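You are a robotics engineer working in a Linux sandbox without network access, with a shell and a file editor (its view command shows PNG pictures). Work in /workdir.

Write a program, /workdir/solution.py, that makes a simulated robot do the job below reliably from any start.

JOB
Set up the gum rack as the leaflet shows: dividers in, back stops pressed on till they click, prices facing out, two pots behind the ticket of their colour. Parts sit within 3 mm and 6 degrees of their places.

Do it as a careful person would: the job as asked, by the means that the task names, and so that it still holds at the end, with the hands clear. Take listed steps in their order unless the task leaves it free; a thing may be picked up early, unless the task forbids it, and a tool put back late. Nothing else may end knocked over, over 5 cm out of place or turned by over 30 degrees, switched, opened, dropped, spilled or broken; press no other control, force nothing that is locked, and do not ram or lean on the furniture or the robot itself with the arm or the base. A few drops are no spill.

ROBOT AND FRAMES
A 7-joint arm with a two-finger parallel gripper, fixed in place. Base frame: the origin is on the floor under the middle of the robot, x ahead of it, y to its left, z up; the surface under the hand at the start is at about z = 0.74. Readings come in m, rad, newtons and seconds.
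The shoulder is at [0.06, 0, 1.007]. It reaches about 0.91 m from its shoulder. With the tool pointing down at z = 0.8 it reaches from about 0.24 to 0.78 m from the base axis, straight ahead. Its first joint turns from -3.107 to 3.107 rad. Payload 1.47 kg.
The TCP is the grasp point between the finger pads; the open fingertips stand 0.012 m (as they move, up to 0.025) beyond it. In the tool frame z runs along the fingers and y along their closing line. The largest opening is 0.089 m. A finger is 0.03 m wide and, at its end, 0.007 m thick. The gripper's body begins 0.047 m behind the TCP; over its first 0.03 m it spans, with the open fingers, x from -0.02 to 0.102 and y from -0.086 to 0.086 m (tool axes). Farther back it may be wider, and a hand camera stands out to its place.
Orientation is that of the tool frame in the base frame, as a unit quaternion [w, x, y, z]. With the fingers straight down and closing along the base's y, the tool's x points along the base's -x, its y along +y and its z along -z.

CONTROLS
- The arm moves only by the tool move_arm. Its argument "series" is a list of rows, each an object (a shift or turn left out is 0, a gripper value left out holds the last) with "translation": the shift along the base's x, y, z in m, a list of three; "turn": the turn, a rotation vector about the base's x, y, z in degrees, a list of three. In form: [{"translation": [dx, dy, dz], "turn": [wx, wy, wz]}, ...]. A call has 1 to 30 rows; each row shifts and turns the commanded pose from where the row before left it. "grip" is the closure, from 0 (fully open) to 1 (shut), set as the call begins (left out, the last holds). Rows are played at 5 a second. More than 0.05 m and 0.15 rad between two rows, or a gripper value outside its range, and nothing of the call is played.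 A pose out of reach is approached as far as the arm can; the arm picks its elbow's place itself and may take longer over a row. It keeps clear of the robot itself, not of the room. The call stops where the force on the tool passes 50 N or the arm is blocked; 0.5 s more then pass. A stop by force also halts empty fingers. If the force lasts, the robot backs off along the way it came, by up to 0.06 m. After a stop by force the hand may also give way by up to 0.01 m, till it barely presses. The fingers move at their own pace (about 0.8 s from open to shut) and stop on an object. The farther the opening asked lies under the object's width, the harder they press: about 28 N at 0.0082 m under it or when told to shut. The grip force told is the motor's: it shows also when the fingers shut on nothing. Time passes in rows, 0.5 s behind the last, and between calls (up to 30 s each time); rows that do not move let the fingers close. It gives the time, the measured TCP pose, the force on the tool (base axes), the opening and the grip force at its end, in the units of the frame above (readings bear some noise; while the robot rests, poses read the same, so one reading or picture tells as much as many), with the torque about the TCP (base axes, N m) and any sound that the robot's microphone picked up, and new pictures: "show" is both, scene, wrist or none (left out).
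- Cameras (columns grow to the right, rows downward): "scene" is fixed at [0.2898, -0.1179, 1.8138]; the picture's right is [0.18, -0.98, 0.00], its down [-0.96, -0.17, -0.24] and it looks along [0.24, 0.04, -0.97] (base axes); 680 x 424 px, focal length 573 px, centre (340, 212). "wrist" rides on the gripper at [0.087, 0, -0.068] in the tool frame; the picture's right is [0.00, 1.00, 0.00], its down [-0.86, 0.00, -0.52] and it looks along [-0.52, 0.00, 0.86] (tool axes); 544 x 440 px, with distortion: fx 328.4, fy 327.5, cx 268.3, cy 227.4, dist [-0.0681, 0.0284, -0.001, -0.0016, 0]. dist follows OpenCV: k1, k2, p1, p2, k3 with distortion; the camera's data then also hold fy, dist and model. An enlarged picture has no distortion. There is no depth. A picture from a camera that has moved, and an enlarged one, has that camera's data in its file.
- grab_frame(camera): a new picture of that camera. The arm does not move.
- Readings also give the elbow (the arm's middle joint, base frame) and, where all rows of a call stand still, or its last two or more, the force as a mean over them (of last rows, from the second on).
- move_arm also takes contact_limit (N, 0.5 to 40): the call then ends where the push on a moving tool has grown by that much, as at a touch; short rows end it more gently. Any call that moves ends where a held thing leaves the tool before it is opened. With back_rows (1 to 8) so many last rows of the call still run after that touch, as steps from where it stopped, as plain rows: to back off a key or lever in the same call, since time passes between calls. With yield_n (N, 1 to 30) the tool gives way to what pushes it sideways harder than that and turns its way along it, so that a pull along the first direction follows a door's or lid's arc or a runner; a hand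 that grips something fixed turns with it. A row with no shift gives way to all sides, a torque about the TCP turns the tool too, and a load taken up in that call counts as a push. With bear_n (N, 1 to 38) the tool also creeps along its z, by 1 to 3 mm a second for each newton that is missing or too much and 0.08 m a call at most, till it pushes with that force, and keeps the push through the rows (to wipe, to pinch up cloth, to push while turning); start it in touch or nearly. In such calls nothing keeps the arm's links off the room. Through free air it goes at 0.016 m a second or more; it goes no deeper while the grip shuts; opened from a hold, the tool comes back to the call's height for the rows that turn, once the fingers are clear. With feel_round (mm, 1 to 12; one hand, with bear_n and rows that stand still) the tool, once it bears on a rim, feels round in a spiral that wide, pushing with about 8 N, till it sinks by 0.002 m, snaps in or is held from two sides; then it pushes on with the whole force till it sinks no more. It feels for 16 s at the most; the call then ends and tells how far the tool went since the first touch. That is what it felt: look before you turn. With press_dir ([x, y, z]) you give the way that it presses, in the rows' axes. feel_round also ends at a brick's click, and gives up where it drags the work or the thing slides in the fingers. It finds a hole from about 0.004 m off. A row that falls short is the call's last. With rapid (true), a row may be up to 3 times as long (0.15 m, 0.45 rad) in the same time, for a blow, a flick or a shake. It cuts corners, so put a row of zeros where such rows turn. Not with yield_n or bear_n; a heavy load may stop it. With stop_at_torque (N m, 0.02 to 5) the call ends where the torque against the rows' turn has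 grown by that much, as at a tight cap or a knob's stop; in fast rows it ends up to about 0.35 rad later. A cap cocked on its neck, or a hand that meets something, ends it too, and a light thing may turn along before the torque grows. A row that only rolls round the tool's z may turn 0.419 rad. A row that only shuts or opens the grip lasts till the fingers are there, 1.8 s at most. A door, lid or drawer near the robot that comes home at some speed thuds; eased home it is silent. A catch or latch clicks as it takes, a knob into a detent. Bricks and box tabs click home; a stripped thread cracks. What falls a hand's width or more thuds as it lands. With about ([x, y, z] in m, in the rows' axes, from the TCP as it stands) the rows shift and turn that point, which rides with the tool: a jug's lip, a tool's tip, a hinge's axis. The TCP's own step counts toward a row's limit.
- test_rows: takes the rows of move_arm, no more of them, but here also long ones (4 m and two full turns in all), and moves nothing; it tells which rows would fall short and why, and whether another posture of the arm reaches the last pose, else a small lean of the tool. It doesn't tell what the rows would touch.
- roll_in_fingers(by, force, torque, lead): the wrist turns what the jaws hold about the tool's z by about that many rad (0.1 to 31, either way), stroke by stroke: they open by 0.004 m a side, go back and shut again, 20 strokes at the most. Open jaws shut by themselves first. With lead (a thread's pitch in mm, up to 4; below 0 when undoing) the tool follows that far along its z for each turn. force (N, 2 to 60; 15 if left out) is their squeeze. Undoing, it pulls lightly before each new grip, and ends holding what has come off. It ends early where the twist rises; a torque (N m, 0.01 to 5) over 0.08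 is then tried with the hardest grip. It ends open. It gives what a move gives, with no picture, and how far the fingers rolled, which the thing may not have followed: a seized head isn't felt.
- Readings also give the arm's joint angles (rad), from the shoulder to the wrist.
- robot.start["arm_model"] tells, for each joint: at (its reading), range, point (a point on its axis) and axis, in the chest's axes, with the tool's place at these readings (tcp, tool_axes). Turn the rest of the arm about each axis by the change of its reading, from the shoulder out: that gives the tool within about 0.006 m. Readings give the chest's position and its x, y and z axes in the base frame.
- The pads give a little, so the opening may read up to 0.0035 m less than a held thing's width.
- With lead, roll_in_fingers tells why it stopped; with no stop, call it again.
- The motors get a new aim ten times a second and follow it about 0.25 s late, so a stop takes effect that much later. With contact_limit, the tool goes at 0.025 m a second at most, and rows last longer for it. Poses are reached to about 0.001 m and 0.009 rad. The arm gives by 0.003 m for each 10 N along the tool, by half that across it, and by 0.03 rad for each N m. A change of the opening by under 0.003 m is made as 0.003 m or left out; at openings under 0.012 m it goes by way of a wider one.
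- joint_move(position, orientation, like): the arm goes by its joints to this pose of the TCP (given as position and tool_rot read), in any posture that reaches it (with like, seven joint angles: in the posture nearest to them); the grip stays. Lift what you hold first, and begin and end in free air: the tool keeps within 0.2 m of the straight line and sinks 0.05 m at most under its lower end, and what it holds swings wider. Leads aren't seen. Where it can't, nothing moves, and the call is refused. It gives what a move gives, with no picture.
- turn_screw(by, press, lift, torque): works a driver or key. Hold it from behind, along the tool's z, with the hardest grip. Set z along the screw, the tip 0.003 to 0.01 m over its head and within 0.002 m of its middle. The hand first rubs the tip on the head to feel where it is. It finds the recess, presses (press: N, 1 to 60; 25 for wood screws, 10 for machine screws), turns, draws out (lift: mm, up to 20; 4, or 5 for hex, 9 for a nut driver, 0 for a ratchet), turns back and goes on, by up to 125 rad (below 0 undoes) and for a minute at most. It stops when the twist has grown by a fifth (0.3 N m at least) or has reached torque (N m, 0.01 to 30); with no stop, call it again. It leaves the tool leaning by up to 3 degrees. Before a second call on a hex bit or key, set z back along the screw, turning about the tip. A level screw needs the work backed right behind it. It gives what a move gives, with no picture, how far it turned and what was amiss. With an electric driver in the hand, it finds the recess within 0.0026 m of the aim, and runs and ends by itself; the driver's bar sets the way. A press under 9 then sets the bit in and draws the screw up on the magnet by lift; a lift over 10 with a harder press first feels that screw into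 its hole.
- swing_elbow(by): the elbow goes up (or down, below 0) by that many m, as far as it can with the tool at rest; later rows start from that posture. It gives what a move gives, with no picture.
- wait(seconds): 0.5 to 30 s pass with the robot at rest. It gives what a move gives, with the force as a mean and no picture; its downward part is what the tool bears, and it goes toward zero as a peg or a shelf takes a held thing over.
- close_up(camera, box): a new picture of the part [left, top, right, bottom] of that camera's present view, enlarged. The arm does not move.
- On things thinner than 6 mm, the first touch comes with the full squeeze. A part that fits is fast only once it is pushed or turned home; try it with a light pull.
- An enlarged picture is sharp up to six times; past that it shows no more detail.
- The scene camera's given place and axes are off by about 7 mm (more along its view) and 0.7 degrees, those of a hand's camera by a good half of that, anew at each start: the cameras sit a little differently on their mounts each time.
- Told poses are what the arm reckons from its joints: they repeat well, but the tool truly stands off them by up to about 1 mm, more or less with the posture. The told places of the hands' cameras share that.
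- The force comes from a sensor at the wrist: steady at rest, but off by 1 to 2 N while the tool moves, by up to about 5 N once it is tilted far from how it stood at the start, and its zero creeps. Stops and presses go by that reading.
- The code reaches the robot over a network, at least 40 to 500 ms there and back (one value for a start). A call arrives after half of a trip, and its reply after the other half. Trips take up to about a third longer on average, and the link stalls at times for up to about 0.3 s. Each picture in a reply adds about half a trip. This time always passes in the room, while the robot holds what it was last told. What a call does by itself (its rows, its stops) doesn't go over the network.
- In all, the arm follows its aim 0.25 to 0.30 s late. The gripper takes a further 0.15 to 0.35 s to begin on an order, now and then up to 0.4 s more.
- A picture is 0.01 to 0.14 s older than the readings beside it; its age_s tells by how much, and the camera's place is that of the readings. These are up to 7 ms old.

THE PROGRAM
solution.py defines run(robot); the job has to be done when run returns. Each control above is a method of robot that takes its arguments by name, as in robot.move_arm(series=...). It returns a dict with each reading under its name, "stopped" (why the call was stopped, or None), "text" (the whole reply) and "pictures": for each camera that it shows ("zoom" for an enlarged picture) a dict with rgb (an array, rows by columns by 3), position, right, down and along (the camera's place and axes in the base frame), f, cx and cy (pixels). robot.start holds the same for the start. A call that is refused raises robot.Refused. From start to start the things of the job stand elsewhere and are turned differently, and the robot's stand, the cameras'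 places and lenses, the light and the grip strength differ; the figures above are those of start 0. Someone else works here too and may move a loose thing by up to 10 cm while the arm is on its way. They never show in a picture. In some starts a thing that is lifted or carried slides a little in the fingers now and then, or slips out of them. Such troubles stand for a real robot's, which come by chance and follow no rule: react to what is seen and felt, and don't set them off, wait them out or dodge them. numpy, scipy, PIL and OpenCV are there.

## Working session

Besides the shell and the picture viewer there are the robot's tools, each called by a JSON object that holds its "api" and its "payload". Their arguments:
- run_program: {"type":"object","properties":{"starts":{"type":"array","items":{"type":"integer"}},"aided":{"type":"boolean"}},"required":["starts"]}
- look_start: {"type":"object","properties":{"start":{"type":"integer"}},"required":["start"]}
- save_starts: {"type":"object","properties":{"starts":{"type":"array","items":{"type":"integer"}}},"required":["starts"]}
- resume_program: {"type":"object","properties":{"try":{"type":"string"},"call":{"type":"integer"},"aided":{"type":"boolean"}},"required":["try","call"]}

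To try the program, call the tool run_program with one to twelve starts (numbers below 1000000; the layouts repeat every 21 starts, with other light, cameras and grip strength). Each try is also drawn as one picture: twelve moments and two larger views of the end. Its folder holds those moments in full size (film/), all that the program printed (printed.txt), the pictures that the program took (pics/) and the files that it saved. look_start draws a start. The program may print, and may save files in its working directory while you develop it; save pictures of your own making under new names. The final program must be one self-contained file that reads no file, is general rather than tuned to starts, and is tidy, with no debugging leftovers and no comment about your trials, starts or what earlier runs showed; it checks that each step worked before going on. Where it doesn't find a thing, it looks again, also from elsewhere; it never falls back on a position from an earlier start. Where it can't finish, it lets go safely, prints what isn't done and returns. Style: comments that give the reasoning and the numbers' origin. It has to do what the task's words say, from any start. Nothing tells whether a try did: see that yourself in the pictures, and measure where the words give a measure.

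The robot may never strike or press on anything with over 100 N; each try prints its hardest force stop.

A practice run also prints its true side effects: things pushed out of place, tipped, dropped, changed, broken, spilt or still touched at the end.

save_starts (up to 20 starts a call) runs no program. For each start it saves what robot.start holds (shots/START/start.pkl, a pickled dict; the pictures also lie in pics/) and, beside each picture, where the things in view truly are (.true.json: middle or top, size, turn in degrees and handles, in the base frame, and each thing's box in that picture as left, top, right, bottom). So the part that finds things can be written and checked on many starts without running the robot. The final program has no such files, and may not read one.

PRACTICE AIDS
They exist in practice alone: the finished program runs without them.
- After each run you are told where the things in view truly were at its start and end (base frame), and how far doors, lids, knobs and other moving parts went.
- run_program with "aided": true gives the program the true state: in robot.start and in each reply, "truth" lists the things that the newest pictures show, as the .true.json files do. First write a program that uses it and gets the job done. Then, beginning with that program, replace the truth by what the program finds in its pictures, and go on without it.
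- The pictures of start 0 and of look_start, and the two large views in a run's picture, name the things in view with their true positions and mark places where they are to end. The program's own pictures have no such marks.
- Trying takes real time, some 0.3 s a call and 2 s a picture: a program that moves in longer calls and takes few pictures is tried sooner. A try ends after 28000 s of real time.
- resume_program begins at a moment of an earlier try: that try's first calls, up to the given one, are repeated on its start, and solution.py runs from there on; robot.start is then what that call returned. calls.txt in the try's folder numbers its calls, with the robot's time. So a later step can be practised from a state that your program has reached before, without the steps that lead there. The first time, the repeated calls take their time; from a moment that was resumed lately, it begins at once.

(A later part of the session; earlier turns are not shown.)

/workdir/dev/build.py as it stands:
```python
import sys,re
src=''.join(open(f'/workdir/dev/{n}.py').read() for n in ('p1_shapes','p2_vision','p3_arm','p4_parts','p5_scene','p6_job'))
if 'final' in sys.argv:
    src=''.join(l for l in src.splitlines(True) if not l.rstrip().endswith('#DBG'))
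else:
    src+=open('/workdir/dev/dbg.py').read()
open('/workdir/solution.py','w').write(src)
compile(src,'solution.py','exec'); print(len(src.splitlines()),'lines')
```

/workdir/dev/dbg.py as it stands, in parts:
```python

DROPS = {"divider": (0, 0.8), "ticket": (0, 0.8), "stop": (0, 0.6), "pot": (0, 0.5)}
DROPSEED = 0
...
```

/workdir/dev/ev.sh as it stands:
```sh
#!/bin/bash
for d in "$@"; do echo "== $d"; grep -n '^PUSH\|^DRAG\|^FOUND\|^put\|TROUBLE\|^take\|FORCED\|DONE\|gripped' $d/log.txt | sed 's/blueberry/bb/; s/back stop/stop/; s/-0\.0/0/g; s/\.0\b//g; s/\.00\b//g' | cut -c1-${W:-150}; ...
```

```bash
cd /workdir && W=110 bash dev/ev.sh runs/018_start69 runs/018_start7[123] | grep -v gripped
```

```text
== runs/018_start69
270:take stop <398.1 271.9 739.9|0 0 -117.3> grip <0 -18 61.8|0 180 0> 5 0 lean 0.02
285:FORCED DROP stop 0.49 <523.6 91.3 906.2|-153.6 -93.6 0>
287:TROUBLE SLIP stop <568.1 45.3 844.8|-0.2 0.2 -117.3> thud
331:FOUND stop <480.7 51.2 769.1|84.4 -88 -120.7>
336:take stop <480.7 51.2 769.1|84.4 -88 -120.7> grip <0 10.4 19|69.3 -69.3 69.3> 44 0 lean 37.79
352:put None <414.1 -53.2 746.9|18.1 -10.5 -59.4> lean 70.02
412:FOUND stop <420.5 -49 740.3|0 0 -59.7>
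414:take stop <420.5 -49 740.3|0 0 -59.7> grip <0 -18 61.8|0 180 0> 5 0 lean 0
430:put deck <668.8 -123.6 751.6|0.1 0 165> lean 0.07
460:DONE stop [0 0 0 0 0 00]
488:take stop <556.7 413.3 739.7|0 0 -55.5> grip <0 -18 61.8|0 180 0> 5 0 lean 0.04
495:TROUBLE the stop is not where it was
516:take stop <774.3 383 740|0 0 -83.1> grip <0 -23.3 59.3|-113.4 -113.4 -25.1> 44 0 lean 25
532:FORCED DROP stop 0.07 <741.2 345.4 905.4|-174.1 -10.9 -39>
534:TROUBLE SLIP stop <751.8 303.2 845.6|-0.1 -0.2 -82.9> thud
579:FOUND stop <694.7 386.9 758.7|67.4 -14.6 -22.2>
583:take stop <694.7 386.9 758.7|67.4 -14.6 -22.2> grip <0 6.8 27.8|100.8 100.8 -41.8> 44 0 lean 23.45
598:put None <475 365.8 746.9|18.1 -10.5 -59.4> lean 24.53
657:FOUND stop <481.2 369.7 740.3|0 0 -59.8>
659:take stop <481.2 369.7 740.3|0 0 -59.8> grip <0 -18 61.8|0 180 0> 5 0 lean 0
673:put deck <608.8 -107.3 752|-0.1 0 165> lean 0.19
701:DONE stop [0 0 0 0 0 00]
936:take stop <630.8 379.1 739.9|0 0 -51.7> grip <0 -18 61.8|0 180 0> 5 0 lean 0.05
951:FORCED DROP stop 0.11 <609.6 316.8 906.9|79.5 161.3 0.5>
953:TROUBLE SLIP stop <617.3 281 844.9|0.4 -0.1 -52.5> 
999:FOUND stop <605.7 267.6 783.3|84.1 58.3 -84.1>
1003:DRAG stop <594.4 227.8 824.2|-125.7 -113.2 -16.5> [117.38 24.95 0]
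1055:FOUND stop <624.5 254.6 770.7|-70 -95.1 133.6>
1060:take stop <624.5 254.6 770.7|-70 -95.1 133.6> grip <0 -29.7 52.3|-83.7 83.7 58.6> 44 0 lean 36.47
1074:put None <414.3 238.2 747.2|-7 -26.1 148> lean 50.02
1132:FOUND stop <410.5 231.9 740.3|0 0 150>
1134:take stop <410.5 231.9 740.3|0 0 150> grip <0 -18 61.8|0 180 0> 5 0 lean 0
1148:put deck <549.6 -90.8 752.2|0 0 165> lean 0.22
1178:DONE stop [0 00 0 00 0 0]
== runs/018_start71
289:take stop <488 344 739.2|0 0 -77.3> grip <0 -18 61.8|0 180 0> 5 0 lean 0.02
304:FORCED DROP stop 0.04 <471.9 323.1 906.7|112.4 140.1 -0.4>
306:TROUBLE SLIP stop <492.3 279.2 844.4|0 0 -77.5> thud
350:FOUND stop <348.1 244.8 764|-122.5 36.4 -18.2>
355:take stop <348.1 244.8 764|-122.5 36.4 -18.2> grip <0 -22.4 12|-69.3 -69.3 -69.3> 44 0 lean 36.72
369:put None <337.5 351.3 746.9|-15.7 -15.7 89> lean 70.02
438:FOUND stop <331.1 349.8 740|0 0 90>
440:take stop <331.1 349.8 740|0 0 90> grip <0 -18 61.8|0 180 0> 5 0 lean 0
454:put deck <504.2 -92.2 751.4|0.1 0 -167.9> lean 0.19
489:DONE stop [0 00 00 00 0 0]
518:take stop <588.4 421.2 739.2|0 0.1 -100.8> grip <0 -18 61.8|0 180 0> 5 0 lean 0.06
533:FORCED DROP stop 0.36 <523.7 237.2 906.4|-138.8 -114.4 0.4>
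535:TROUBLE SLIP stop <528.9 188 844.8|-0.1 0.2 -101.1> 
580:FOUND stop <371 367.7 764|-83.3 110 -55.2>
585:take stop <371 367.7 764|-83.3 110 -55.2> grip <0 -22.4 12|-69.3 -69.3 -69.3> 44 0 lean 36.72
599:put None <313 371.9 746.9|-15.7 -15.7 89> lean 69.99
669:FOUND stop <336.7 372 760.5|69.3 69.2 69.2>
673:take stop <336.7 372 760.5|69.3 69.2 69.2> grip <0 8.8 25.2|90.7 90.7 -52.4> 44 0 lean 30
689:put None <295.2 329.8 746.6|19.5 -5.2 -29.7> lean 39.65
748:FOUND stop <299.1 337.1 740|0 0 -29.9>
750:take stop <299.1 337.1 740|0 0 -29.9> grip <0 -18 61.8|0 180 0> 5 0 lean 0
765:put deck <443.1 -105.4 751|0 0.1 -167.9> lean 0.09
806:DONE stop [0 00 0 0 00 00]
818:take stop <676.1 399.4 739.8|0 0 -67.1> grip <1.2 -18 61.7|0 -175 0> 5 0 lean 5.01
833:FORCED DROP stop 0.01 <644.7 376.2 906.9|-97.9 -145.7 -4>
835:TROUBLE SLIP stop <636.7 341.6 845|-0.1 0.3 -67.8> 
881:FOUND stop <604.9 415 740|0 0 -137.4>
883:take stop <604.9 415 740|0 0 -137.4> grip <0 -18 61.8|0 180 0> 5 0 lean 0
897:put deck <382.3 -118.4 751.1|0.1 0 -167.9> lean 0.13
923:DONE stop [0 0 0 00 00 00]
== runs/018_start72
255:take stop <526.5 467.5 740.1|0 0 -120.9> grip <0 -18 61.8|180 0 0> 5 0 lean 0
272:FORCED DROP stop 0.02 <513.5 467.3 906.4|88.8 -156.2 0.4>
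274:TROUBLE SLIP stop <536.1 410.6 844.6|0 0 -120.8> thud
322:FOUND stop <400.3 516.7 764.7|-68.8 124 -62.2>
326:take stop <400.3 516.7 764.7|-68.8 124 -62.2> grip <0 -22.4 12|-69.3 -69.3 -69.3> 44 0 lean 36.72
340:put None <306.3 415 747.5|-7 26.1 -148> lean 70.16
409:FOUND stop <309.5 410.4 740.7|0 0 -148.8>
411:take stop <309.5 410.4 740.7|0 0 -148.8> grip <0 -18 61.8|180 0 0> 5 0 lean 0
427:put deck <571.4 105.7 751.7|0 -0.2 4.5> lean 0.65
456:DONE stop [00 0 0 00 00 0]
478:take stop <633.7 433.1 740.7|0 0 -124.4> grip <12.2 -18 63.7|0 -175 0> 5 0 lean 5
494:FORCED DROP stop 0.01 <612.4 429.9 909.1|-157.7 -82.1 -6.4>
496:TROUBLE SLIP stop <637.8 381.2 844.8|0.1 -0.1 -125> 
542:FOUND stop <558.6 473.4 762.7|-6.9 -89.8 -6.9>
546:take stop <558.6 473.4 762.7|-6.9 -89.8 -6.9> grip <11.3 -18 55.9|159.7 0 -83.1> 5 0 lean 35
561:put None <418.9 403.7 748.1|0 -20 0> lean 35.22
620:FOUND stop <420.9 399.9 740.7|0 0 -2.7>
622:take stop <420.9 399.9 740.7|0 0 -2.7> grip <0 -18 61.8|180 0 0> 5 0 lean 0
637:put deck <632.9 110.8 751.6|0 -0.1 4.6> lean 0.44
677:DONE stop [00 0 0 0 0 00]
691:take stop <737.5 418.7 740.5|0 0 -127.3> grip <15.7 -18 62.9|0 -160 0> 5 0 lean 20
707:FORCED DROP stop 0.08 <708 388.8 908.9|-151.9 -74.3 -26.6>
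709:TROUBLE SLIP stop <724.1 343.8 844.7|-0.5 0.1 -127.8> thud
755:FOUND stop <648.7 396.3 762.7|-68.3 69.9 68.3>
759:take stop <648.7 396.3 762.7|-68.3 69.9 68.3> grip <-13.7 -18 51.8|121.6 0 132.7> 5 -10 lean 5
773:put None <398.3 463.5 748.1|-26.1 7 148> lean 74.91
975:FOUND stop <413 461.4 740.7|0 0 146.1>
977:take stop <413 461.4 740.7|0 0 146.1> grip <0 -18 61.8|180 0 0> 5 0 lean 0
992:put deck <694.6 115.4 751.7|0 -0.1 4.6> lean 0.04
1024:DONE stop [00 0 0 0 0 00]
== runs/018_start73
284:take stop <467.9 248.4 739.1|0 0 -114> grip <0 -18 61.8|0 180 0> 5 0 lean 0.01
299:FORCED DROP stop 0.23 <457.6 188.7 906.4|-150.9 -98 0.5>
301:TROUBLE SLIP stop <478.3 134.1 845|-0.3 0.1 -114.1> thud
345:FOUND stop <318.5 245.6 763.6|-74.1 119.3 -59.8>
350:take stop <318.5 245.6 763.6|-74.1 119.3 -59.8> grip <0 -22.4 12|-69.3 -69.3 -69.3> 44 0 lean 36.72
364:put None <301 315.9 746.5|-15.7 -15.7 89> lean 70.19
434:FOUND stop <299 316 739.6|0 0 90.2>
436:take stop <299 316 739.6|0 0 90.2> grip <0 -18 61.8|180 0 0> 5 0 lean 0
450:put deck <494.7 -30.9 750.8|-0.1 0 -104.8> lean 0.34
452:TROUBLE SLIP stop <315.7 289 844.5|-0.3 0 71.2> thudthud
497:FOUND stop <290 324 739.6|0 0 110.8>
499:take stop <290 324 739.6|0 0 110.8> grip <0 -18 61.8|180 0 0> 5 0 lean 0
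514:put deck <494.7 -30.9 750.8|-0.1 0 -104.8> lean 0.37
545:DONE stop [0 0 0 00 00 00]
579:take stop <544.6 388.9 738.8|0 0 -102.5> grip <0 -18 61.8|0 180 0> 5 0 lean 0
595:FORCED DROP stop 0.01 <526.2 388.6 906.5|140.4 112.3 -0.2>
597:TROUBLE SLIP stop <537.7 337.1 844|0 -0.1 -102.7> thud
642:FOUND stop <338.8 375.2 761.6|63.7 72.7 -63.7>
646:take stop <338.8 375.2 761.6|63.7 72.7 -63.7> grip <-22.3 -18 57.9|0 125 0> 5 0 lean 35
661:put None <407.9 341.7 747|15.7 15.7 -89> lean 35.06
718:FOUND stop <406.9 339.6 739.6|0 0 -85.8>
720:take stop <406.9 339.6 739.6|0 0 -85.8> grip <0 -18 61.8|0 180 0> 5 0 lean 0
734:put deck <479.2 -90.7 750.7|-0.1 0 -104.8> lean 0.12
766:DONE stop [0 0 0 0 0 00]
778:take stop <671 411.9 739.7|0 0 -66.5> grip <2.4 -18 61.6|0 -170 0> 5 0 lean 10
793:FORCED DROP stop 0.52 <541.8 113.6 905.2|-95.1 -142.6 -8.6>
795:TROUBLE SLIP stop <540.6 77.1 844.8|0.2 -0.2 -67.3> 
840:FOUND stop <514.1 88.9 763.6|-125.9 -15.7 7.9>
844:take stop <514.1 88.9 763.6|-125.9 -15.7 7.9> grip <0 -22.4 12|-69.3 -69.3 -69.3> 44 0 lean 36.72
859:put None <427.6 182.4 746.5|0 -31.3 177.3> lean 69.74
938:FOUND stop <428.2 176.8 739.6|0 0 178.5>
940:take stop <428.2 176.8 739.6|0 0 178.5> grip <0 -18 61.8|0 180 0> 5 0 lean 0
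955:put deck <462.3 -151.3 750.8|0 0.1 -104.7> lean 0.10
998:DONE stop [0 0 0 0 00 00]
```

```bash
cd /workdir && sed -n 773,975p runs/018_start72/log.txt | grep -v '^      t\|^   fit\|attitude' | cut -c1-160; cd dev && sed -i 's/^ONLY = .*/ONLY = {"pot": 4}/; s/"pot": (0, 0.5)/"pot": (0, 0.4)/' dbg.py && python3 build.py
```

```text
put None <398.3 463.5 748.1|-26.1 7.0 148.0> lean 74.91
  held [-2.32 0.00 0.28 0.00 -1.35 0.00] 0.00
    truth-est [-1.54 0.07 0.56] 151.00 150.00 24
  held [-2.31 -0.00 0.27 -0.00 -1.34 -0.00] 0.00
    truth-est [-1.38 0.65 1.06] 151.00 150.10 25
  down -1.41 stopped in row 7: the force on the tool changed by as much as was asked; the commanded pose now lies on the row's line, as far along as the tool go
  SHOT rest 3 [('back stop', [0.393, 0.466, 0.777], 151.0, 25)]
HUNT back stop None [414.92 462.54]
  settled <413.0 461.4 738.9|-0.0 -0.0 146.1> 0.93 0.94 738.94
FOUND back stop <413.0 461.4 740.7|-0.0 -0.0 146.1>
2330 lines
```

{"api": "run_program", "payload": {"starts": [84,85,86,87], "aided": true}}

```text
start 84: the program ran to its end; ended at 880 s after 471 calls; force stops 0; side effects: none; picture: runs/019_start84/film.png
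truly, at the start (base frame, m): lane deck middle [0.49, -0.055, 0.752], turned -19.0 degrees; lane divider middle [0.587, 0.215, 0.772], turned -92.0 degrees; lane divider middle [0.586, 0.181, 0.772], turned -92.0 degrees; lane divider middle [0.585, 0.147, 0.772], turned -92.0 degrees; lane divider middle [0.584, 0.113, 0.772], turned -92.0 degrees; mint price ticket middle [0.606, 0.306, 0.774], turned -89.0 degrees; mint gum pot middle [0.728, -0.412, 0.78], turned -10.0 degrees; mint gum pot middle [0.51, -0.244, 0.78], turned -36.0 degrees; peach price ticket middle [0.654, 0.307, 0.774], turned -89.0 degrees; peach gum pot middle [0.626, -0.261, 0.78], turned 33.0 degrees; peach gum pot middle [0.439, -0.328, 0.78], turned -16.0 degrees; blueberry price ticket middle [0.558, 0.305, 0.774], turned -89.0 degrees; blueberry gum pot middle [0.555, -0.418, 0.78], turned 72.0 degrees; blueberry gum pot middle [0.521, -0.328, 0.78], turned 21.0 degrees; back stop middle [0.393, 0.305, 0.771], turned -84.0 degrees; back stop middle [0.758, 0.281, 0.771], turned -111.0 degrees
truly, at the end (base frame, m): lane deck middle [0.489, -0.055, 0.752], turned -20.0 degrees; lane divider middle [0.587, 0.215, 0.772], turned -92.0 degrees; lane divider middle [0.586, 0.181, 0.772], turned -92.0 degrees; lane divider middle [0.585, 0.147, 0.772], turned -92.0 degrees; lane divider middle [0.584, 0.113, 0.772], turned -92.0 degrees; mint price ticket middle [0.606, 0.306, 0.774], turned -89.0 degrees; mint gum pot middle [0.416, -0.077, 0.792], turned 96.0 degrees; mint gum pot middle [0.432, -0.029, 0.792], turned 131.0 degrees; peach price ticket middle [0.654, 0.307, 0.774], turned -89.0 degrees; peach gum pot middle [0.626, -0.261, 0.78], turned 33.0 degrees; peach gum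 pot middle [0.492, -0.049, 0.792], turned -124.0 degrees; blueberry price ticket middle [0.558, 0.305, 0.774], turned -89.0 degrees; blueberry gum pot middle [0.555, -0.418, 0.78], turned 72.0 degrees; blueberry gum pot middle [0.55, -0.071, 0.792], turned 130.0 degrees; back stop middle [0.393, 0.305, 0.771], turned -84.0 degrees; back stop middle [0.758, 0.281, 0.771], turned -111.0 degrees
slip mint pot [ 0.494 -0.196  0.845] thud
slip peach pot [ 0.448 -0.278  0.844] thud
slip blueberry pot [ 0.524 -0.279  0.844] thud
slip mint pot [ 0.675 -0.355  0.845] thud
slip mint pot [ 0.578 -0.149  0.844] thudthud
The rack is set up.

start 85: the program ran to its end; ended at 1045 s after 520 calls; force stops 0; side effects: none; picture: runs/019_start85/film.png
truly, at the start (base frame, m): lane deck middle [0.462, -0.078, 0.752], turned -18.0 degrees; lane divider middle [0.553, 0.2, 0.772], turned -77.0 degrees; lane divider middle [0.561, 0.167, 0.772], turned -77.0 degrees; lane divider middle [0.568, 0.134, 0.772], turned -77.0 degrees; lane divider middle [0.576, 0.101, 0.772], turned -77.0 degrees; mint price ticket middle [0.567, 0.296, 0.774], turned -86.0 degrees; mint gum pot middle [0.719, -0.38, 0.78], turned 14.0 degrees; mint gum pot middle [0.64, -0.215, 0.78], turned -16.0 degrees; peach price ticket middle [0.615, 0.3, 0.774], turned -86.0 degrees; peach gum pot middle [0.621, -0.296, 0.78], turned 25.0 degrees; peach gum pot middle [0.58, -0.462, 0.78], turned 1.0 degrees; blueberry price ticket middle [0.519, 0.293, 0.774], turned -86.0 degrees; blueberry gum pot middle [0.605, -0.38, 0.78], turned 50.0 degrees; blueberry gum pot middle [0.434, -0.326, 0.78], turned 4.0 degrees; back stop middle [0.38, 0.246, 0.771], turned -76.0 degrees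; back stop middle [0.762, 0.392, 0.771], turned -78.0 degrees
truly, at the end (base frame, m): lane deck middle [0.462, -0.078, 0.752], turned -18.0 degrees; lane divider middle [0.553, 0.2, 0.772], turned -77.0 degrees; lane divider middle [0.561, 0.167, 0.772], turned -77.0 degrees; lane divider middle [0.568, 0.134, 0.772], turned -77.0 degrees; lane divider middle [0.576, 0.101, 0.772], turned -77.0 degrees; mint price ticket middle [0.567, 0.296, 0.774], turned -86.0 degrees; mint gum pot middle [0.389, -0.103, 0.792], turned -118.0 degrees; mint gum pot middle [0.406, -0.053, 0.792], turned 4.0 degrees; peach price ticket middle [0.615, 0.3, 0.774], turned -86.0 degrees; peach gum pot middle [0.464, -0.073, 0.792], turned 77.0 degrees; peach gum pot middle [0.577, -0.461, 0.78], turned 2.0 degrees; blueberry price ticket middle [0.519, 0.293, 0.774], turned -86.0 degrees; blueberry gum pot middle [0.605, -0.38, 0.78], turned 50.0 degrees; blueberry gum pot middle [0.523, -0.091, 0.792], turned -46.0 degrees; back stop middle [0.38, 0.246, 0.771], turned -76.0 degrees; back stop middle [0.762, 0.392, 0.771], turned -78.0 degrees
slip mint pot [ 0.59  -0.18   0.845] thud
slip peach pot [ 0.517 -0.249  0.845] thud
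slip blueberry pot [ 0.464 -0.216  0.845] thud
slip mint pot [ 0.673 -0.34   0.844] thud
The rack is set up.

start 86: the program ran to its end; ended at 700 s after 373 calls; force stops 0; side effects: none; picture: runs/019_start86/film.png
truly, at the start (base frame, m): lane deck middle [0.259, -0.311, 0.752], turned -137.0 degrees; lane divider middle [0.631, -0.306, 0.772], turned -160.0 degrees; lane divider middle [0.599, -0.318, 0.772], turned -160.0 degrees; lane divider middle [0.567, -0.33, 0.772], turned -160.0 degrees; lane divider middle [0.535, -0.341, 0.772], turned -160.0 degrees; mint price ticket middle [0.61, -0.116, 0.774], turned -129.0 degrees; mint gum pot middle [0.173, -0.771, 0.78], turned -28.0 degrees; mint gum pot middle [0.308, -0.528, 0.78], turned -82.0 degrees; peach price ticket middle [0.647, -0.146, 0.774], turned -129.0 degrees; peach gum pot middle [0.362, -0.615, 0.78], turned -16.0 degrees; peach gum pot middle [0.054, -0.547, 0.78], turned -49.0 degrees; blueberry price ticket middle [0.572, -0.086, 0.774], turned -129.0 degrees; blueberry gum pot middle [0.223, -0.656, 0.78], turned 16.0 degrees; blueberry gum pot middle [0.146, -0.475, 0.78], turned 8.0 degrees; back stop middle [0.675, -0.016, 0.771], turned -129.0 degrees; back stop middle [0.786, -0.212, 0.771], turned -163.0 degrees
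truly, at the end (base frame, m): lane deck middle [0.259, -0.311, 0.752], turned -137.0 degrees; lane divider middle [0.631, -0.306, 0.772], turned -160.0 degrees; lane divider middle [0.599, -0.318, 0.772], turned -160.0 degrees; lane divider middle [0.567, -0.33, 0.772], turned -160.0 degrees; lane divider middle [0.535, -0.341, 0.772], turned -160.0 degrees; mint price ticket middle [0.61, -0.116, 0.774], turned -129.0 degrees; mint gum pot middle [0.274, -0.236, 0.792], turned -95.0 degrees; mint gum pot middle [0.309, -0.274, 0.792], turned 76.0 degrees; peach price ticket middle [0.647, -0.146, 0.774], turned -129.0 degrees; peach gum pot middle [0.362, -0.615, 0.78], turned -16.0 degrees; peach gum pot middle [0.263, -0.316, 0.792], turned 16.0 degrees; blueberry price ticket middle [0.572, -0.086, 0.774], turned -129.0 degrees; blueberry gum pot middle [0.243, -0.647, 0.781], turned 24.0 degrees; blueberry gum pot middle [0.218, -0.359, 0.792], turned -59.0 degrees; back stop middle [0.675, -0.016, 0.771], turned -129.0 degrees; back stop middle [0.786, -0.212, 0.771], turned -163.0 degrees
slip mint pot [ 0.308 -0.477  0.844] thud
slip peach pot [ 0.086 -0.509  0.845] thud
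slip blueberry pot [ 0.183 -0.414  0.844] thud
slip mint pot [ 0.192 -0.651  0.845] 
The rack is set up.

start 87: the program ran to its end; ended at 769 s after 426 calls; force stops 0; side effects: none; picture: runs/019_start87/film.png
truly, at the start (base frame, m): lane deck middle [0.536, 0.022, 0.752], turned 171.0 degrees; lane divider middle [0.611, 0.273, 0.772], turned -87.0 degrees; lane divider middle [0.613, 0.239, 0.772], turned -87.0 degrees; lane divider middle [0.614, 0.205, 0.772], turned -87.0 degrees; lane divider middle [0.616, 0.171, 0.772], turned -87.0 degrees; mint price ticket middle [0.637, 0.374, 0.774], turned -94.0 degrees; mint gum pot middle [0.641, -0.403, 0.78], turned -22.0 degrees; mint gum pot middle [0.482, -0.14, 0.78], turned -34.0 degrees; peach price ticket middle [0.685, 0.371, 0.774], turned -94.0 degrees; peach gum pot middle [0.682, -0.184, 0.78], turned 2.0 degrees; peach gum pot middle [0.411, -0.269, 0.78], turned -33.0 degrees; blueberry price ticket middle [0.589, 0.377, 0.774], turned -94.0 degrees; blueberry gum pot middle [0.674, -0.305, 0.78], turned 53.0 degrees; blueberry gum pot middle [0.576, -0.223, 0.78], turned 32.0 degrees; back stop middle [0.496, 0.528, 0.771], turned -98.0 degrees; back stop middle [0.705, 0.493, 0.771], turned -103.0 degrees
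truly, at the end (base frame, m): lane deck middle [0.536, 0.023, 0.752], turned 171.0 degrees; lane divider middle [0.611, 0.273, 0.772], turned -87.0 degrees; lane divider middle [0.613, 0.239, 0.772], turned -87.0 degrees; lane divider middle [0.614, 0.205, 0.772], turned -87.0 degrees; lane divider middle [0.616, 0.171, 0.772], turned -87.0 degrees; mint price ticket middle [0.637, 0.374, 0.774], turned -94.0 degrees; mint gum pot middle [0.605, 0.058, 0.792], turned 10.0 degrees; mint gum pot middle [0.597, 0.007, 0.792], turned 110.0 degrees; peach price ticket middle [0.685, 0.371, 0.774], turned -94.0 degrees; peach gum pot middle [0.681, -0.18, 0.781], turned 4.0 degrees; peach gum pot middle [0.535, 0.018, 0.792], turned 21.0 degrees; blueberry price ticket middle [0.589, 0.377, 0.774], turned -94.0 degrees; blueberry gum pot middle [0.769, -0.307, 0.765], turned -35.0 degrees; blueberry gum pot middle [0.474, 0.026, 0.792], turned 101.0 degrees; back stop middle [0.496, 0.528, 0.771], turned -98.0 degrees; back stop middle [0.705, 0.493, 0.771], turned -103.0 degrees
slip mint pot [ 0.511 -0.1    0.844] thud
slip peach pot [ 0.43  -0.224  0.844] thud
slip blueberry pot [ 0.541 -0.137  0.844] thud
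slip mint pot [ 0.637 -0.345  0.844] thud
The rack is set up.
```

```bash
cd /workdir; W=110 bash dev/ev.sh runs/019_start8[57] | grep -v gripped
```

```text
== runs/019_start85
278:take mint pot <640.8 -214.1 739|0 0.1 165> grip <0 0 89|0 180 0> 34.60 0 lean 0.05
294:FORCED DROP pot 0.05 <628.6 -207 933.5|-178.5 22.5 0.2>
296:TROUBLE SLIP mint pot <589.6 -179.8 844.6|0 0 165.6> thud
348:FOUND mint pot <626.4 -242.7 765|73.9 58.5 51.9>
353:take mint pot <626.4 -242.7 765|73.9 58.5 51.9> grip <-0.4 4.1 40.2|89.9 3.9 3.9> 80.40 0 lean 0
367:put None <597.4 -241.4 765|77.7 -57.7 -64.3> lean 0
454:FOUND mint pot <598.6 -242.6 765|43 -80.3 -26.3>
459:take mint pot <598.6 -242.6 765|9 -89.7 9> grip <7.4 0 40.8|169.1 0 -61.6> 50.50 0 lean 50
465:TROUBLE the hand met something on its way down
508:FOUND mint pot <598.4 -242.8 765|95.8 -38.1 -86.1>
513:take mint pot <598.4 -242.8 765|122.8 17.9 -123.9> grip <-11.1 0 35|142.8 0 109.6> 50.50 0 lean 15.79
523:TROUBLE the hand met something on its way down
566:FOUND mint pot <598.6 -242.1 765|5.1 -90.1 13>
571:take mint pot <598.6 -242.1 765|5.1 -90.1 13> grip <7.4 0 40.8|169.1 0 -61.6> 50.50 0 lean 50.18
577:TROUBLE the hand met something on its way down
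626:FOUND mint pot <598.4 -242.5 765|119.4 6.9 -118.4>
631:DRAG mint pot <559 -250.6 813.6|175.2 -41.5 0> [97.08 70.53 0]
694:FOUND mint pot <694 -170.2 765|111.2 -13 -106.2>
699:take mint pot <694 -170.2 765|122.8 18 -123.8> grip <-10.4 0 36.8|151.8 0 96.7> 50.50 0 lean 25.46
714:put None <655.3 -88.4 739.8|0 0 -90> lean 65.29
736:take mint pot <654.4 -88.4 739.4|-0.1 0.2 -14.8> grip <0 0 89|180 0 0> 34.60 0 lean 0.25
750:put deck <406.4 -53 750.9|-0.1 -0.2 71.8> lean 0.20
779:DONE mint pot [0.48 -0.27 -0.37 4.71 1.12 0.06]
790:take peach pot <537.7 -314.8 739.4|0 0 -30> grip <0 0 89|180 0 0> 34.60 0 lean 0.03
805:FORCED DROP pot 0.08 <531.1 -295.5 933.8|173.2 -47.6 -0.2>
807:TROUBLE SLIP peach pot <517.4 -248.8 844.7|-0.4 0.1 -30.7> thud
860:FOUND peach pot <528.2 -242.6 765|117.5 -9.4 -115.9>
865:take peach pot <528.2 -242.6 765|4.6 -89.9 4.6> grip <10.8 0 35.9|0 -110 0> 50.50 0 lean 20
880:put None <574.8 -307.5 739.8|0 0 60> lean 69.91
912:take peach pot <575.6 -307.4 739.6|0.1 -0.1 150.1> grip <0 0 89|0 180 0> 34.60 0 lean 0.14
926:put deck <464.9 -72.2 751.3|-0.1 -0.1 71.8> lean 0.11
962:DONE peach pot [-0.26 0.33 -0.24 2.89 -0.31 0.24]
971:take bb pot <406.2 -340.1 739.1|0 0 135> grip <0 0 89|0 180 0> 34.60 0 lean 0.03
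987:FORCED DROP pot 0.32 <443.9 -259.4 933.8|166.3 -68.9 -0.5>
989:TROUBLE SLIP bb pot <463.9 -216 845.4|0.2 0.1 135> thud
1037:FOUND bb pot <412.3 -284.8 765|103.4 53.4 -113.7>
1042:take bb pot <412.3 -284.8 765|31 -86.1 31> grip <8.8 0 39.4|0 -130 0> 50.50 0 lean 40
1056:put None <484.4 -309.7 739.8|0 0 60> lean 49.83
1078:take bb pot <486 -309.5 739.4|0.3 -0.1 150> grip <0 0 89|0 180 0> 34.60 0 lean 0.22
1093:put deck <523.8 -91.6 751.1|-0.1 -0.1 71.9> lean 0.22
1127:DONE bb pot [-0.43 -0.10 -0.24 2.15 -0.38 0.64]
1134:take mint pot <719.8 -380.1 738.8|0 0 150> grip <3.5 0 88.5|0 -165 0> 34.60 0 lean 15.01
1149:FORCED DROP pot 0.03 <706.4 -369.7 932.6|168.8 -45.5 22.2>
1151:TROUBLE SLIP mint pot <672.8 -340.1 844.1|-0.3 -0.1 149.8> thud
1206:FOUND mint pot <695.8 -415.3 765|77.5 -52.6 48>
1211:take mint pot <695.8 -415.3 765|64.3 -74.4 70.5> grip <3.7 1.7 40.2|79.3 -50.5 -50.5> 80.40 0 lean 30
1225:put None <670.1 -247.4 765|-6.8 -93 -45.4> lean 0.04
1373:FOUND mint pot <672.5 -245.5 765|-107 60.6 122.6>
1378:take mint pot <672.5 -245.5 765|-33.9 -83.9 -18.8> grip <7.4 0 40.8|169.1 0 -61.6> 50.50 0 lean 50.73
1393:put None <603.9 -295.1 739.8|0 0 60> lean 40.32
1438:take mint pot <604.7 -293.2 739.4|0.2 0 150.1> grip <0 0 89|0 180 0> 34.60 0 lean 0.18
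1452:put deck <390.2 -102.2 750.5|-0.1 -0.2 71.9> lean 0.18
1490:DONE mint pot [-0.44 -0.25 -0.35 4.68 0.01 0.16]
1498:DONE mint pot [0.43 -0.33 -0.35 3.78 2.49 -0.58]
1506:DONE peach pot [-0.41 0.30 -0.24 2.25 -4.01 0.78]
1514:DONE bb pot [0.55 06 -0.22 2.31 0.41 -0.14]
1522:DONE mint pot [-0.39 -0.25 -0.36 4.91 -2.22 06]
== runs/019_start87
208:take mint pot <481.7 -138.8 738.4|0.1 0 165> grip <0 0 89|0 180 0> 34.60 0 lean 0.05
223:FORCED DROP pot 0.01 <481.8 -138.2 933.1|178.1 -25.4 0.2>
225:TROUBLE SLIP mint pot <511.2 -100.2 844.3|0.2 0.1 163.8> thud
271:FOUND mint pot <466.2 -97.7 764.4|116.4 -6.1 -114.1>
277:take mint pot <466.2 -97.7 764.4|122.6 9.6 -122.6> grip <-8.8 0 39.4|163.1 0 76.1> 50.50 0 lean 40
287:TROUBLE the hand met something on its way down
350:FOUND mint pot <466.4 -97.8 764.4|48.6 -78.1 -36.1>
356:take mint pot <466.4 -97.8 764.4|14.7 -88.8 -0.9> grip <7.4 0 40.8|169.1 0 -61.6> 50.50 0 lean 50.73
371:put None <547.1 -309.1 739.2|0 0 -150> lean 39.81
396:take mint pot <546.9 -310.5 738.9|0.1 0.1 -30.1> grip <0 0 89|180 0 0> 34.60 0 lean 0.15
410:put deck <595.9 8.2 750.4|-0.1 0.1 -98.5> lean 0.10
445:DONE mint pot [0.60 0.31 -0.32 -3.59 -1.30 -0.21]
453:take peach pot <411.6 -268.6 739|0 0 150> grip <0 0 89|0 180 0> 34.60 0 lean 0.01
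469:FORCED DROP pot 0 <411.4 -267.2 933.6|173.5 -46.5 0>
471:TROUBLE SLIP peach pot <430.1 -224 844.3|0.1 0.6 150> thud
520:FOUND peach pot <435.8 -169.7 764.4|-79.4 -59.5 -73.9>
526:take peach pot <435.8 -169.7 764.4|-58.1 77.5 64.6> grip <-7.4 0 40.8|0 140 0> 50.50 0 lean 50.18
542:put None <407 -220.5 739.2|0 0 30> lean 39.96
578:take peach pot <406.7 -221.4 739|0.2 -0.1 150> grip <0 0 89|0 180 0> 34.60 0 lean 0.13
592:put deck <535.1 17.7 750.4|0.1 -0.1 -98.7> lean 0.24
620:DONE peach pot [-0.91 -0.46 -0.12 -2.03 -0.39 -0.79]
629:take bb pot <576.3 -222.4 738.5|0 0 150> grip <0 0 89|0 180 0> 34.60 0 lean 0.04
645:FORCED DROP pot 0.16 <559.1 -182.4 933.2|173.8 -47 0.2>
647:TROUBLE SLIP bb pot <540.8 -137.3 844.3|0.2 0.1 149.9> thud
709:FOUND bb pot <520.4 -244.4 764.4|54.9 -75.9 48.1>
714:take bb pot <520.4 -244.4 764.4|54.9 -75.9 48.1> grip <8.8 0 39.4|0 -130 0> 50.50 0 lean 40.26
729:put None <588 -306.8 739.2|0 0 -150> lean 49.80
754:take bb pot <586.9 -306.1 738.8|0.2 0.1 -29.8> grip <0 0 89|180 0 0> 34.60 0 lean 0.22
768:put deck <473.3 27.1 750.1|0.1 0 -98.7> lean 0.39
798:DONE bb pot [0.41 0.49 -0.27 -3.58 -1.73 -0.94]
805:take mint pot <641.7 -402 738.4|0 0 150> grip <1.2 0 88.9|0 -175 0> 34.60 0 lean 4.99
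820:FORCED DROP pot 0.02 <638.5 -391.5 934|172.2 -46.4 7.1>
822:TROUBLE SLIP mint pot <636.7 -344.8 844.4|0.1 0.5 149.9> thud
874:FOUND mint pot <680 -446.8 764.4|8.5 93 46.4>
879:take mint pot <680 -446.8 764.4|-15.4 89.5 23.2> grip <-3.3 2.3 40.2|-49 94.2 -94.2> 80.40 0 lean 30
894:put None <540.6 -445.1 764.4|-73 87.7 110.1> lean 0.22
986:FOUND mint pot <538.7 -445.2 764.4|-93 24.9 61.9>
991:take mint pot <538.7 -445.2 764.4|-56.5 -73.7 -42.9> grip <7.4 0 40.8|169.1 0 -61.6> 50.50 0 lean 50.73
1006:put None <461.2 -469.5 739.2|0 0 30> lean 39.90
1051:take mint pot <463.5 -469.1 738.8|0 0.2 -45> grip <0 0 89|180 0 0> 34.60 0 lean 0.24
1066:put deck <603.9 59.7 750.7|0.1 -0.1 -98.7> lean 0.22
1117:DONE mint pot [0.60 0.56 -0.23 -2.05 -1.83 1.76]
1125:DONE mint pot [0.49 0.45 -0.18 -1.76 0.89 1.03]
1133:DONE peach pot [-0.80 -0.55 -0.12 -2.03 -1.66 -0.91]
1141:DONE bb pot [0.39 0.51 -0.21 -2.78 -1.49 0.62]
1149:DONE mint pot [0.54 0.53 -0.29 -2.03 -0.11 0.86]
```

```bash
cd /workdir/dev && sed -i 's/^ONLY = .*/ONLY = {"ticket": 3}/' dbg.py && python3 build.py
```

```text
2330 lines
```

{"api": "run_program", "payload": {"starts": [88,89,90,91], "aided": true}}

```text
start 88: the program ran to its end; ended at 1707 s after 667 calls; force stops 0; side effects: none; picture: runs/020_start88/film.png
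truly, at the start (base frame, m): lane deck middle [0.528, -0.065, 0.752], turned 98.0 degrees; lane divider middle [0.583, 0.202, 0.772], turned -86.0 degrees; lane divider middle [0.585, 0.169, 0.772], turned -86.0 degrees; lane divider middle [0.588, 0.135, 0.772], turned -86.0 degrees; lane divider middle [0.591, 0.101, 0.772], turned -86.0 degrees; mint price ticket middle [0.529, 0.291, 0.774], turned -101.0 degrees; mint gum pot middle [0.527, -0.533, 0.78], turned -81.0 degrees; mint gum pot middle [0.472, -0.242, 0.78], turned -2.0 degrees; peach price ticket middle [0.577, 0.281, 0.774], turned -101.0 degrees; peach gum pot middle [0.694, -0.234, 0.78], turned -4.0 degrees; peach gum pot middle [0.554, -0.457, 0.78], turned 5.0 degrees; blueberry price ticket middle [0.482, 0.3, 0.774], turned -101.0 degrees; blueberry gum pot middle [0.613, -0.38, 0.78], turned 75.0 degrees; blueberry gum pot middle [0.529, -0.348, 0.78], turned 20.0 degrees; back stop middle [0.388, 0.36, 0.771], turned -110.0 degrees; back stop middle [0.65, 0.406, 0.771], turned -76.0 degrees
truly, at the end (base frame, m): lane deck middle [0.529, -0.065, 0.752], turned 98.0 degrees; lane divider middle [0.583, 0.202, 0.772], turned -86.0 degrees; lane divider middle [0.585, 0.171, 0.772], turned -86.0 degrees; lane divider middle [0.588, 0.133, 0.772], turned -86.0 degrees; lane divider middle [0.591, 0.101, 0.772], turned -86.0 degrees; mint price ticket middle [0.363, -0.195, 0.742], turned 8.0 degrees; mint gum pot middle [0.527, -0.533, 0.78], turned -81.0 degrees; mint gum pot middle [0.472, -0.242, 0.78], turned -2.0 degrees; peach price ticket middle [0.577, 0.281, 0.774], turned -101.0 degrees; peach gum pot middle [0.694, -0.234, 0.78], turned -4.0 degrees; peach gum pot middle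 [0.554, -0.457, 0.78], turned 5.0 degrees; blueberry price ticket middle [0.482, 0.3, 0.774], turned -101.0 degrees; blueberry gum pot middle [0.613, -0.38, 0.78], turned 75.0 degrees; blueberry gum pot middle [0.529, -0.348, 0.78], turned 20.0 degrees; back stop middle [0.388, 0.36, 0.771], turned -110.0 degrees; back stop middle [0.65, 0.406, 0.771], turned -76.0 degrees
slip mint ticket [0.572 0.105 0.844] 
Not done: mint ticket, peach ticket, blueberry ticket (it does not stay in its place).

start 89: the program ran to its end; ended at 1857 s after 952 calls; force stops 1, the hardest at 50 N; side effects: none; picture: runs/020_start89/film.png
truly, at the start (base frame, m): lane deck middle [0.532, -0.103, 0.752], turned -1.0 degrees; lane divider middle [0.641, 0.166, 0.772], turned -89.0 degrees; lane divider middle [0.641, 0.132, 0.772], turned -89.0 degrees; lane divider middle [0.642, 0.098, 0.772], turned -89.0 degrees; lane divider middle [0.642, 0.064, 0.772], turned -89.0 degrees; mint price ticket middle [0.503, 0.283, 0.774], turned -87.0 degrees; mint gum pot middle [0.665, -0.468, 0.78], turned -8.0 degrees; mint gum pot middle [0.45, -0.265, 0.78], turned -14.0 degrees; peach price ticket middle [0.551, 0.285, 0.774], turned -87.0 degrees; peach gum pot middle [0.699, -0.199, 0.78], turned 25.0 degrees; peach gum pot middle [0.408, -0.449, 0.78], turned -158.0 degrees; blueberry price ticket middle [0.455, 0.28, 0.774], turned -87.0 degrees; blueberry gum pot middle [0.615, -0.36, 0.78], turned 51.0 degrees; blueberry gum pot middle [0.558, -0.273, 0.78], turned -129.0 degrees; back stop middle [0.466, 0.389, 0.771], turned -63.0 degrees; back stop middle [0.744, 0.258, 0.771], turned -125.0 degrees
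truly, at the end (base frame, m): lane deck middle [0.532, -0.104, 0.752], turned 0.0 degrees; lane divider middle [0.641, 0.166, 0.772], turned -89.0 degrees; lane divider middle [0.641, 0.132, 0.772], turned -89.0 degrees; lane divider middle [0.642, 0.098, 0.772], turned -89.0 degrees; lane divider middle [0.642, 0.064, 0.772], turned -89.0 degrees; mint price ticket middle [0.47, -0.19, 0.775], turned 0.0 degrees; mint gum pot middle [0.665, -0.468, 0.78], turned -8.0 degrees; mint gum pot middle [0.45, -0.265, 0.78], turned -14.0 degrees; peach price ticket middle [0.532, -0.191, 0.775], turned -1.0 degrees; peach gum pot middle [0.699, -0.199, 0.78], turned 25.0 degrees; peach gum pot middle [0.408, -0.449, 0.78], turned -158.0 degrees; blueberry price ticket middle [0.594, -0.193, 0.775], turned 0.0 degrees; blueberry gum pot middle [0.615, -0.36, 0.78], turned 51.0 degrees; blueberry gum pot middle [0.558, -0.273, 0.78], turned -129.0 degrees; back stop middle [0.466, 0.389, 0.771], turned -63.0 degrees; back stop middle [0.744, 0.258, 0.771], turned -125.0 degrees
slip mint ticket [ 0.479 -0.07   0.843] thud
slip peach ticket [0.547 0.193 0.845] thud
slip blueberry ticket [ 0.554 -0.059  0.844] thud
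The rack is set up.

start 90: the program ran to its end; ended at 1415 s after 671 calls; force stops 0; side effects: none; picture: runs/020_start90/film.png
truly, at the start (base frame, m): lane deck middle [0.623, -0.056, 0.752], turned 165.0 degrees; lane divider middle [0.557, 0.213, 0.772], turned -87.0 degrees; lane divider middle [0.56, 0.179, 0.772], turned -87.0 degrees; lane divider middle [0.562, 0.145, 0.772], turned -87.0 degrees; lane divider middle [0.564, 0.111, 0.772], turned -87.0 degrees; mint price ticket middle [0.583, 0.298, 0.774], turned -84.0 degrees; mint gum pot middle [0.73, -0.41, 0.78], turned -2.0 degrees; mint gum pot middle [0.442, -0.151, 0.78], turned 1.0 degrees; peach price ticket middle [0.631, 0.303, 0.774], turned -84.0 degrees; peach gum pot middle [0.669, -0.268, 0.78], turned 30.0 degrees; peach gum pot middle [0.49, -0.425, 0.78], turned -31.0 degrees; blueberry price ticket middle [0.535, 0.293, 0.774], turned -84.0 degrees; blueberry gum pot middle [0.556, -0.253, 0.78], turned 17.0 degrees; blueberry gum pot middle [0.48, -0.333, 0.78], turned 2.0 degrees; back stop middle [0.398, 0.272, 0.771], turned -117.0 degrees; back stop middle [0.774, 0.384, 0.771], turned -83.0 degrees
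truly, at the end (base frame, m): lane deck middle [0.623, -0.056, 0.752], turned 165.0 degrees; lane divider middle [0.56, 0.213, 0.772], turned -86.0 degrees; lane divider middle [0.563, 0.181, 0.772], turned -86.0 degrees; lane divider middle [0.565, 0.145, 0.772], turned -86.0 degrees; lane divider middle [0.567, 0.115, 0.772], turned -86.0 degrees; mint price ticket middle [0.705, 0.013, 0.775], turned 165.0 degrees; mint gum pot middle [0.73, -0.41, 0.78], turned -2.0 degrees; mint gum pot middle [0.442, -0.151, 0.78], turned 1.0 degrees; peach price ticket middle [0.596, 0.355, 0.754], turned 11.0 degrees; peach gum pot middle [0.669, -0.268, 0.78], turned 30.0 degrees; peach gum pot middle [0.49, -0.425, 0.78], turned -31.0 degrees; blueberry price ticket middle [0.545, 0.293, 0.774], turned -79.0 degrees; blueberry gum pot middle [0.556, -0.253, 0.78], turned 17.0 degrees; blueberry gum pot middle [0.48, -0.333, 0.78], turned 2.0 degrees; back stop middle [0.398, 0.272, 0.771], turned -117.0 degrees; back stop middle [0.774, 0.384, 0.771], turned -83.0 degrees
slip mint ticket [0.636 0.175 0.844] 
slip peach ticket [0.636 0.19  0.845] 
slip peach ticket [0.664 0.067 0.846] thud
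slip peach ticket [0.514 0.058 0.847] thudthud, thud
slip peach ticket [0.644 0.065 0.846] thudthud, thud
Not done: peach ticket, blueberry ticket (the peach ticket is not where it was).

start 91: the program ran to its end; ended at 1806 s after 781 calls; force stops 0; side effects: none; picture: runs/020_start91/film.png
truly, at the start (base frame, m): lane deck middle [0.499, -0.119, 0.752], turned -25.0 degrees; lane divider middle [0.609, 0.158, 0.772], turned -90.0 degrees; lane divider middle [0.61, 0.124, 0.772], turned -90.0 degrees; lane divider middle [0.61, 0.09, 0.772], turned -90.0 degrees; lane divider middle [0.61, 0.056, 0.772], turned -90.0 degrees; mint price ticket middle [0.561, 0.238, 0.774], turned -79.0 degrees; mint gum pot middle [0.634, -0.55, 0.78], turned 1.0 degrees; mint gum pot middle [0.519, -0.302, 0.78], turned -54.0 degrees; peach price ticket middle [0.608, 0.247, 0.774], turned -79.0 degrees; peach gum pot middle [0.611, -0.305, 0.78], turned 26.0 degrees; peach gum pot middle [0.392, -0.37, 0.78], turned -14.0 degrees; blueberry price ticket middle [0.514, 0.229, 0.774], turned -79.0 degrees; blueberry gum pot middle [0.622, -0.466, 0.78], turned 59.0 degrees; blueberry gum pot middle [0.49, -0.423, 0.78], turned 39.0 degrees; back stop middle [0.383, 0.295, 0.771], turned -82.0 degrees; back stop middle [0.722, 0.292, 0.771], turned -95.0 degrees
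truly, at the end (base frame, m): lane deck middle [0.499, -0.119, 0.752], turned -25.0 degrees; lane divider middle [0.609, 0.158, 0.772], turned -90.0 degrees; lane divider middle [0.61, 0.124, 0.772], turned -90.0 degrees; lane divider middle [0.61, 0.09, 0.772], turned -90.0 degrees; lane divider middle [0.61, 0.056, 0.772], turned -90.0 degrees; mint price ticket middle [0.406, -0.172, 0.775], turned -25.0 degrees; mint gum pot middle [0.634, -0.55, 0.78], turned 1.0 degrees; mint gum pot middle [0.519, -0.302, 0.78], turned -54.0 degrees; peach price ticket middle [0.539, 0.276, 0.755], turned -169.0 degrees; peach gum pot middle [0.611, -0.305, 0.78], turned 26.0 degrees; peach gum pot middle [0.392, -0.37, 0.78], turned -14.0 degrees; blueberry price ticket middle [0.515, 0.222, 0.774], turned -79.0 degrees; blueberry gum pot middle [0.622, -0.466, 0.78], turned 59.0 degrees; blueberry gum pot middle [0.49, -0.423, 0.78], turned 39.0 degrees; back stop middle [0.383, 0.295, 0.771], turned -82.0 degrees; back stop middle [0.722, 0.292, 0.771], turned -95.0 degrees
slip mint ticket [0.533 0.166 0.844] 
slip peach ticket [0.587 0.185 0.844] thud
Not done: peach ticket, blueberry ticket (the hand met something on its way down).
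```

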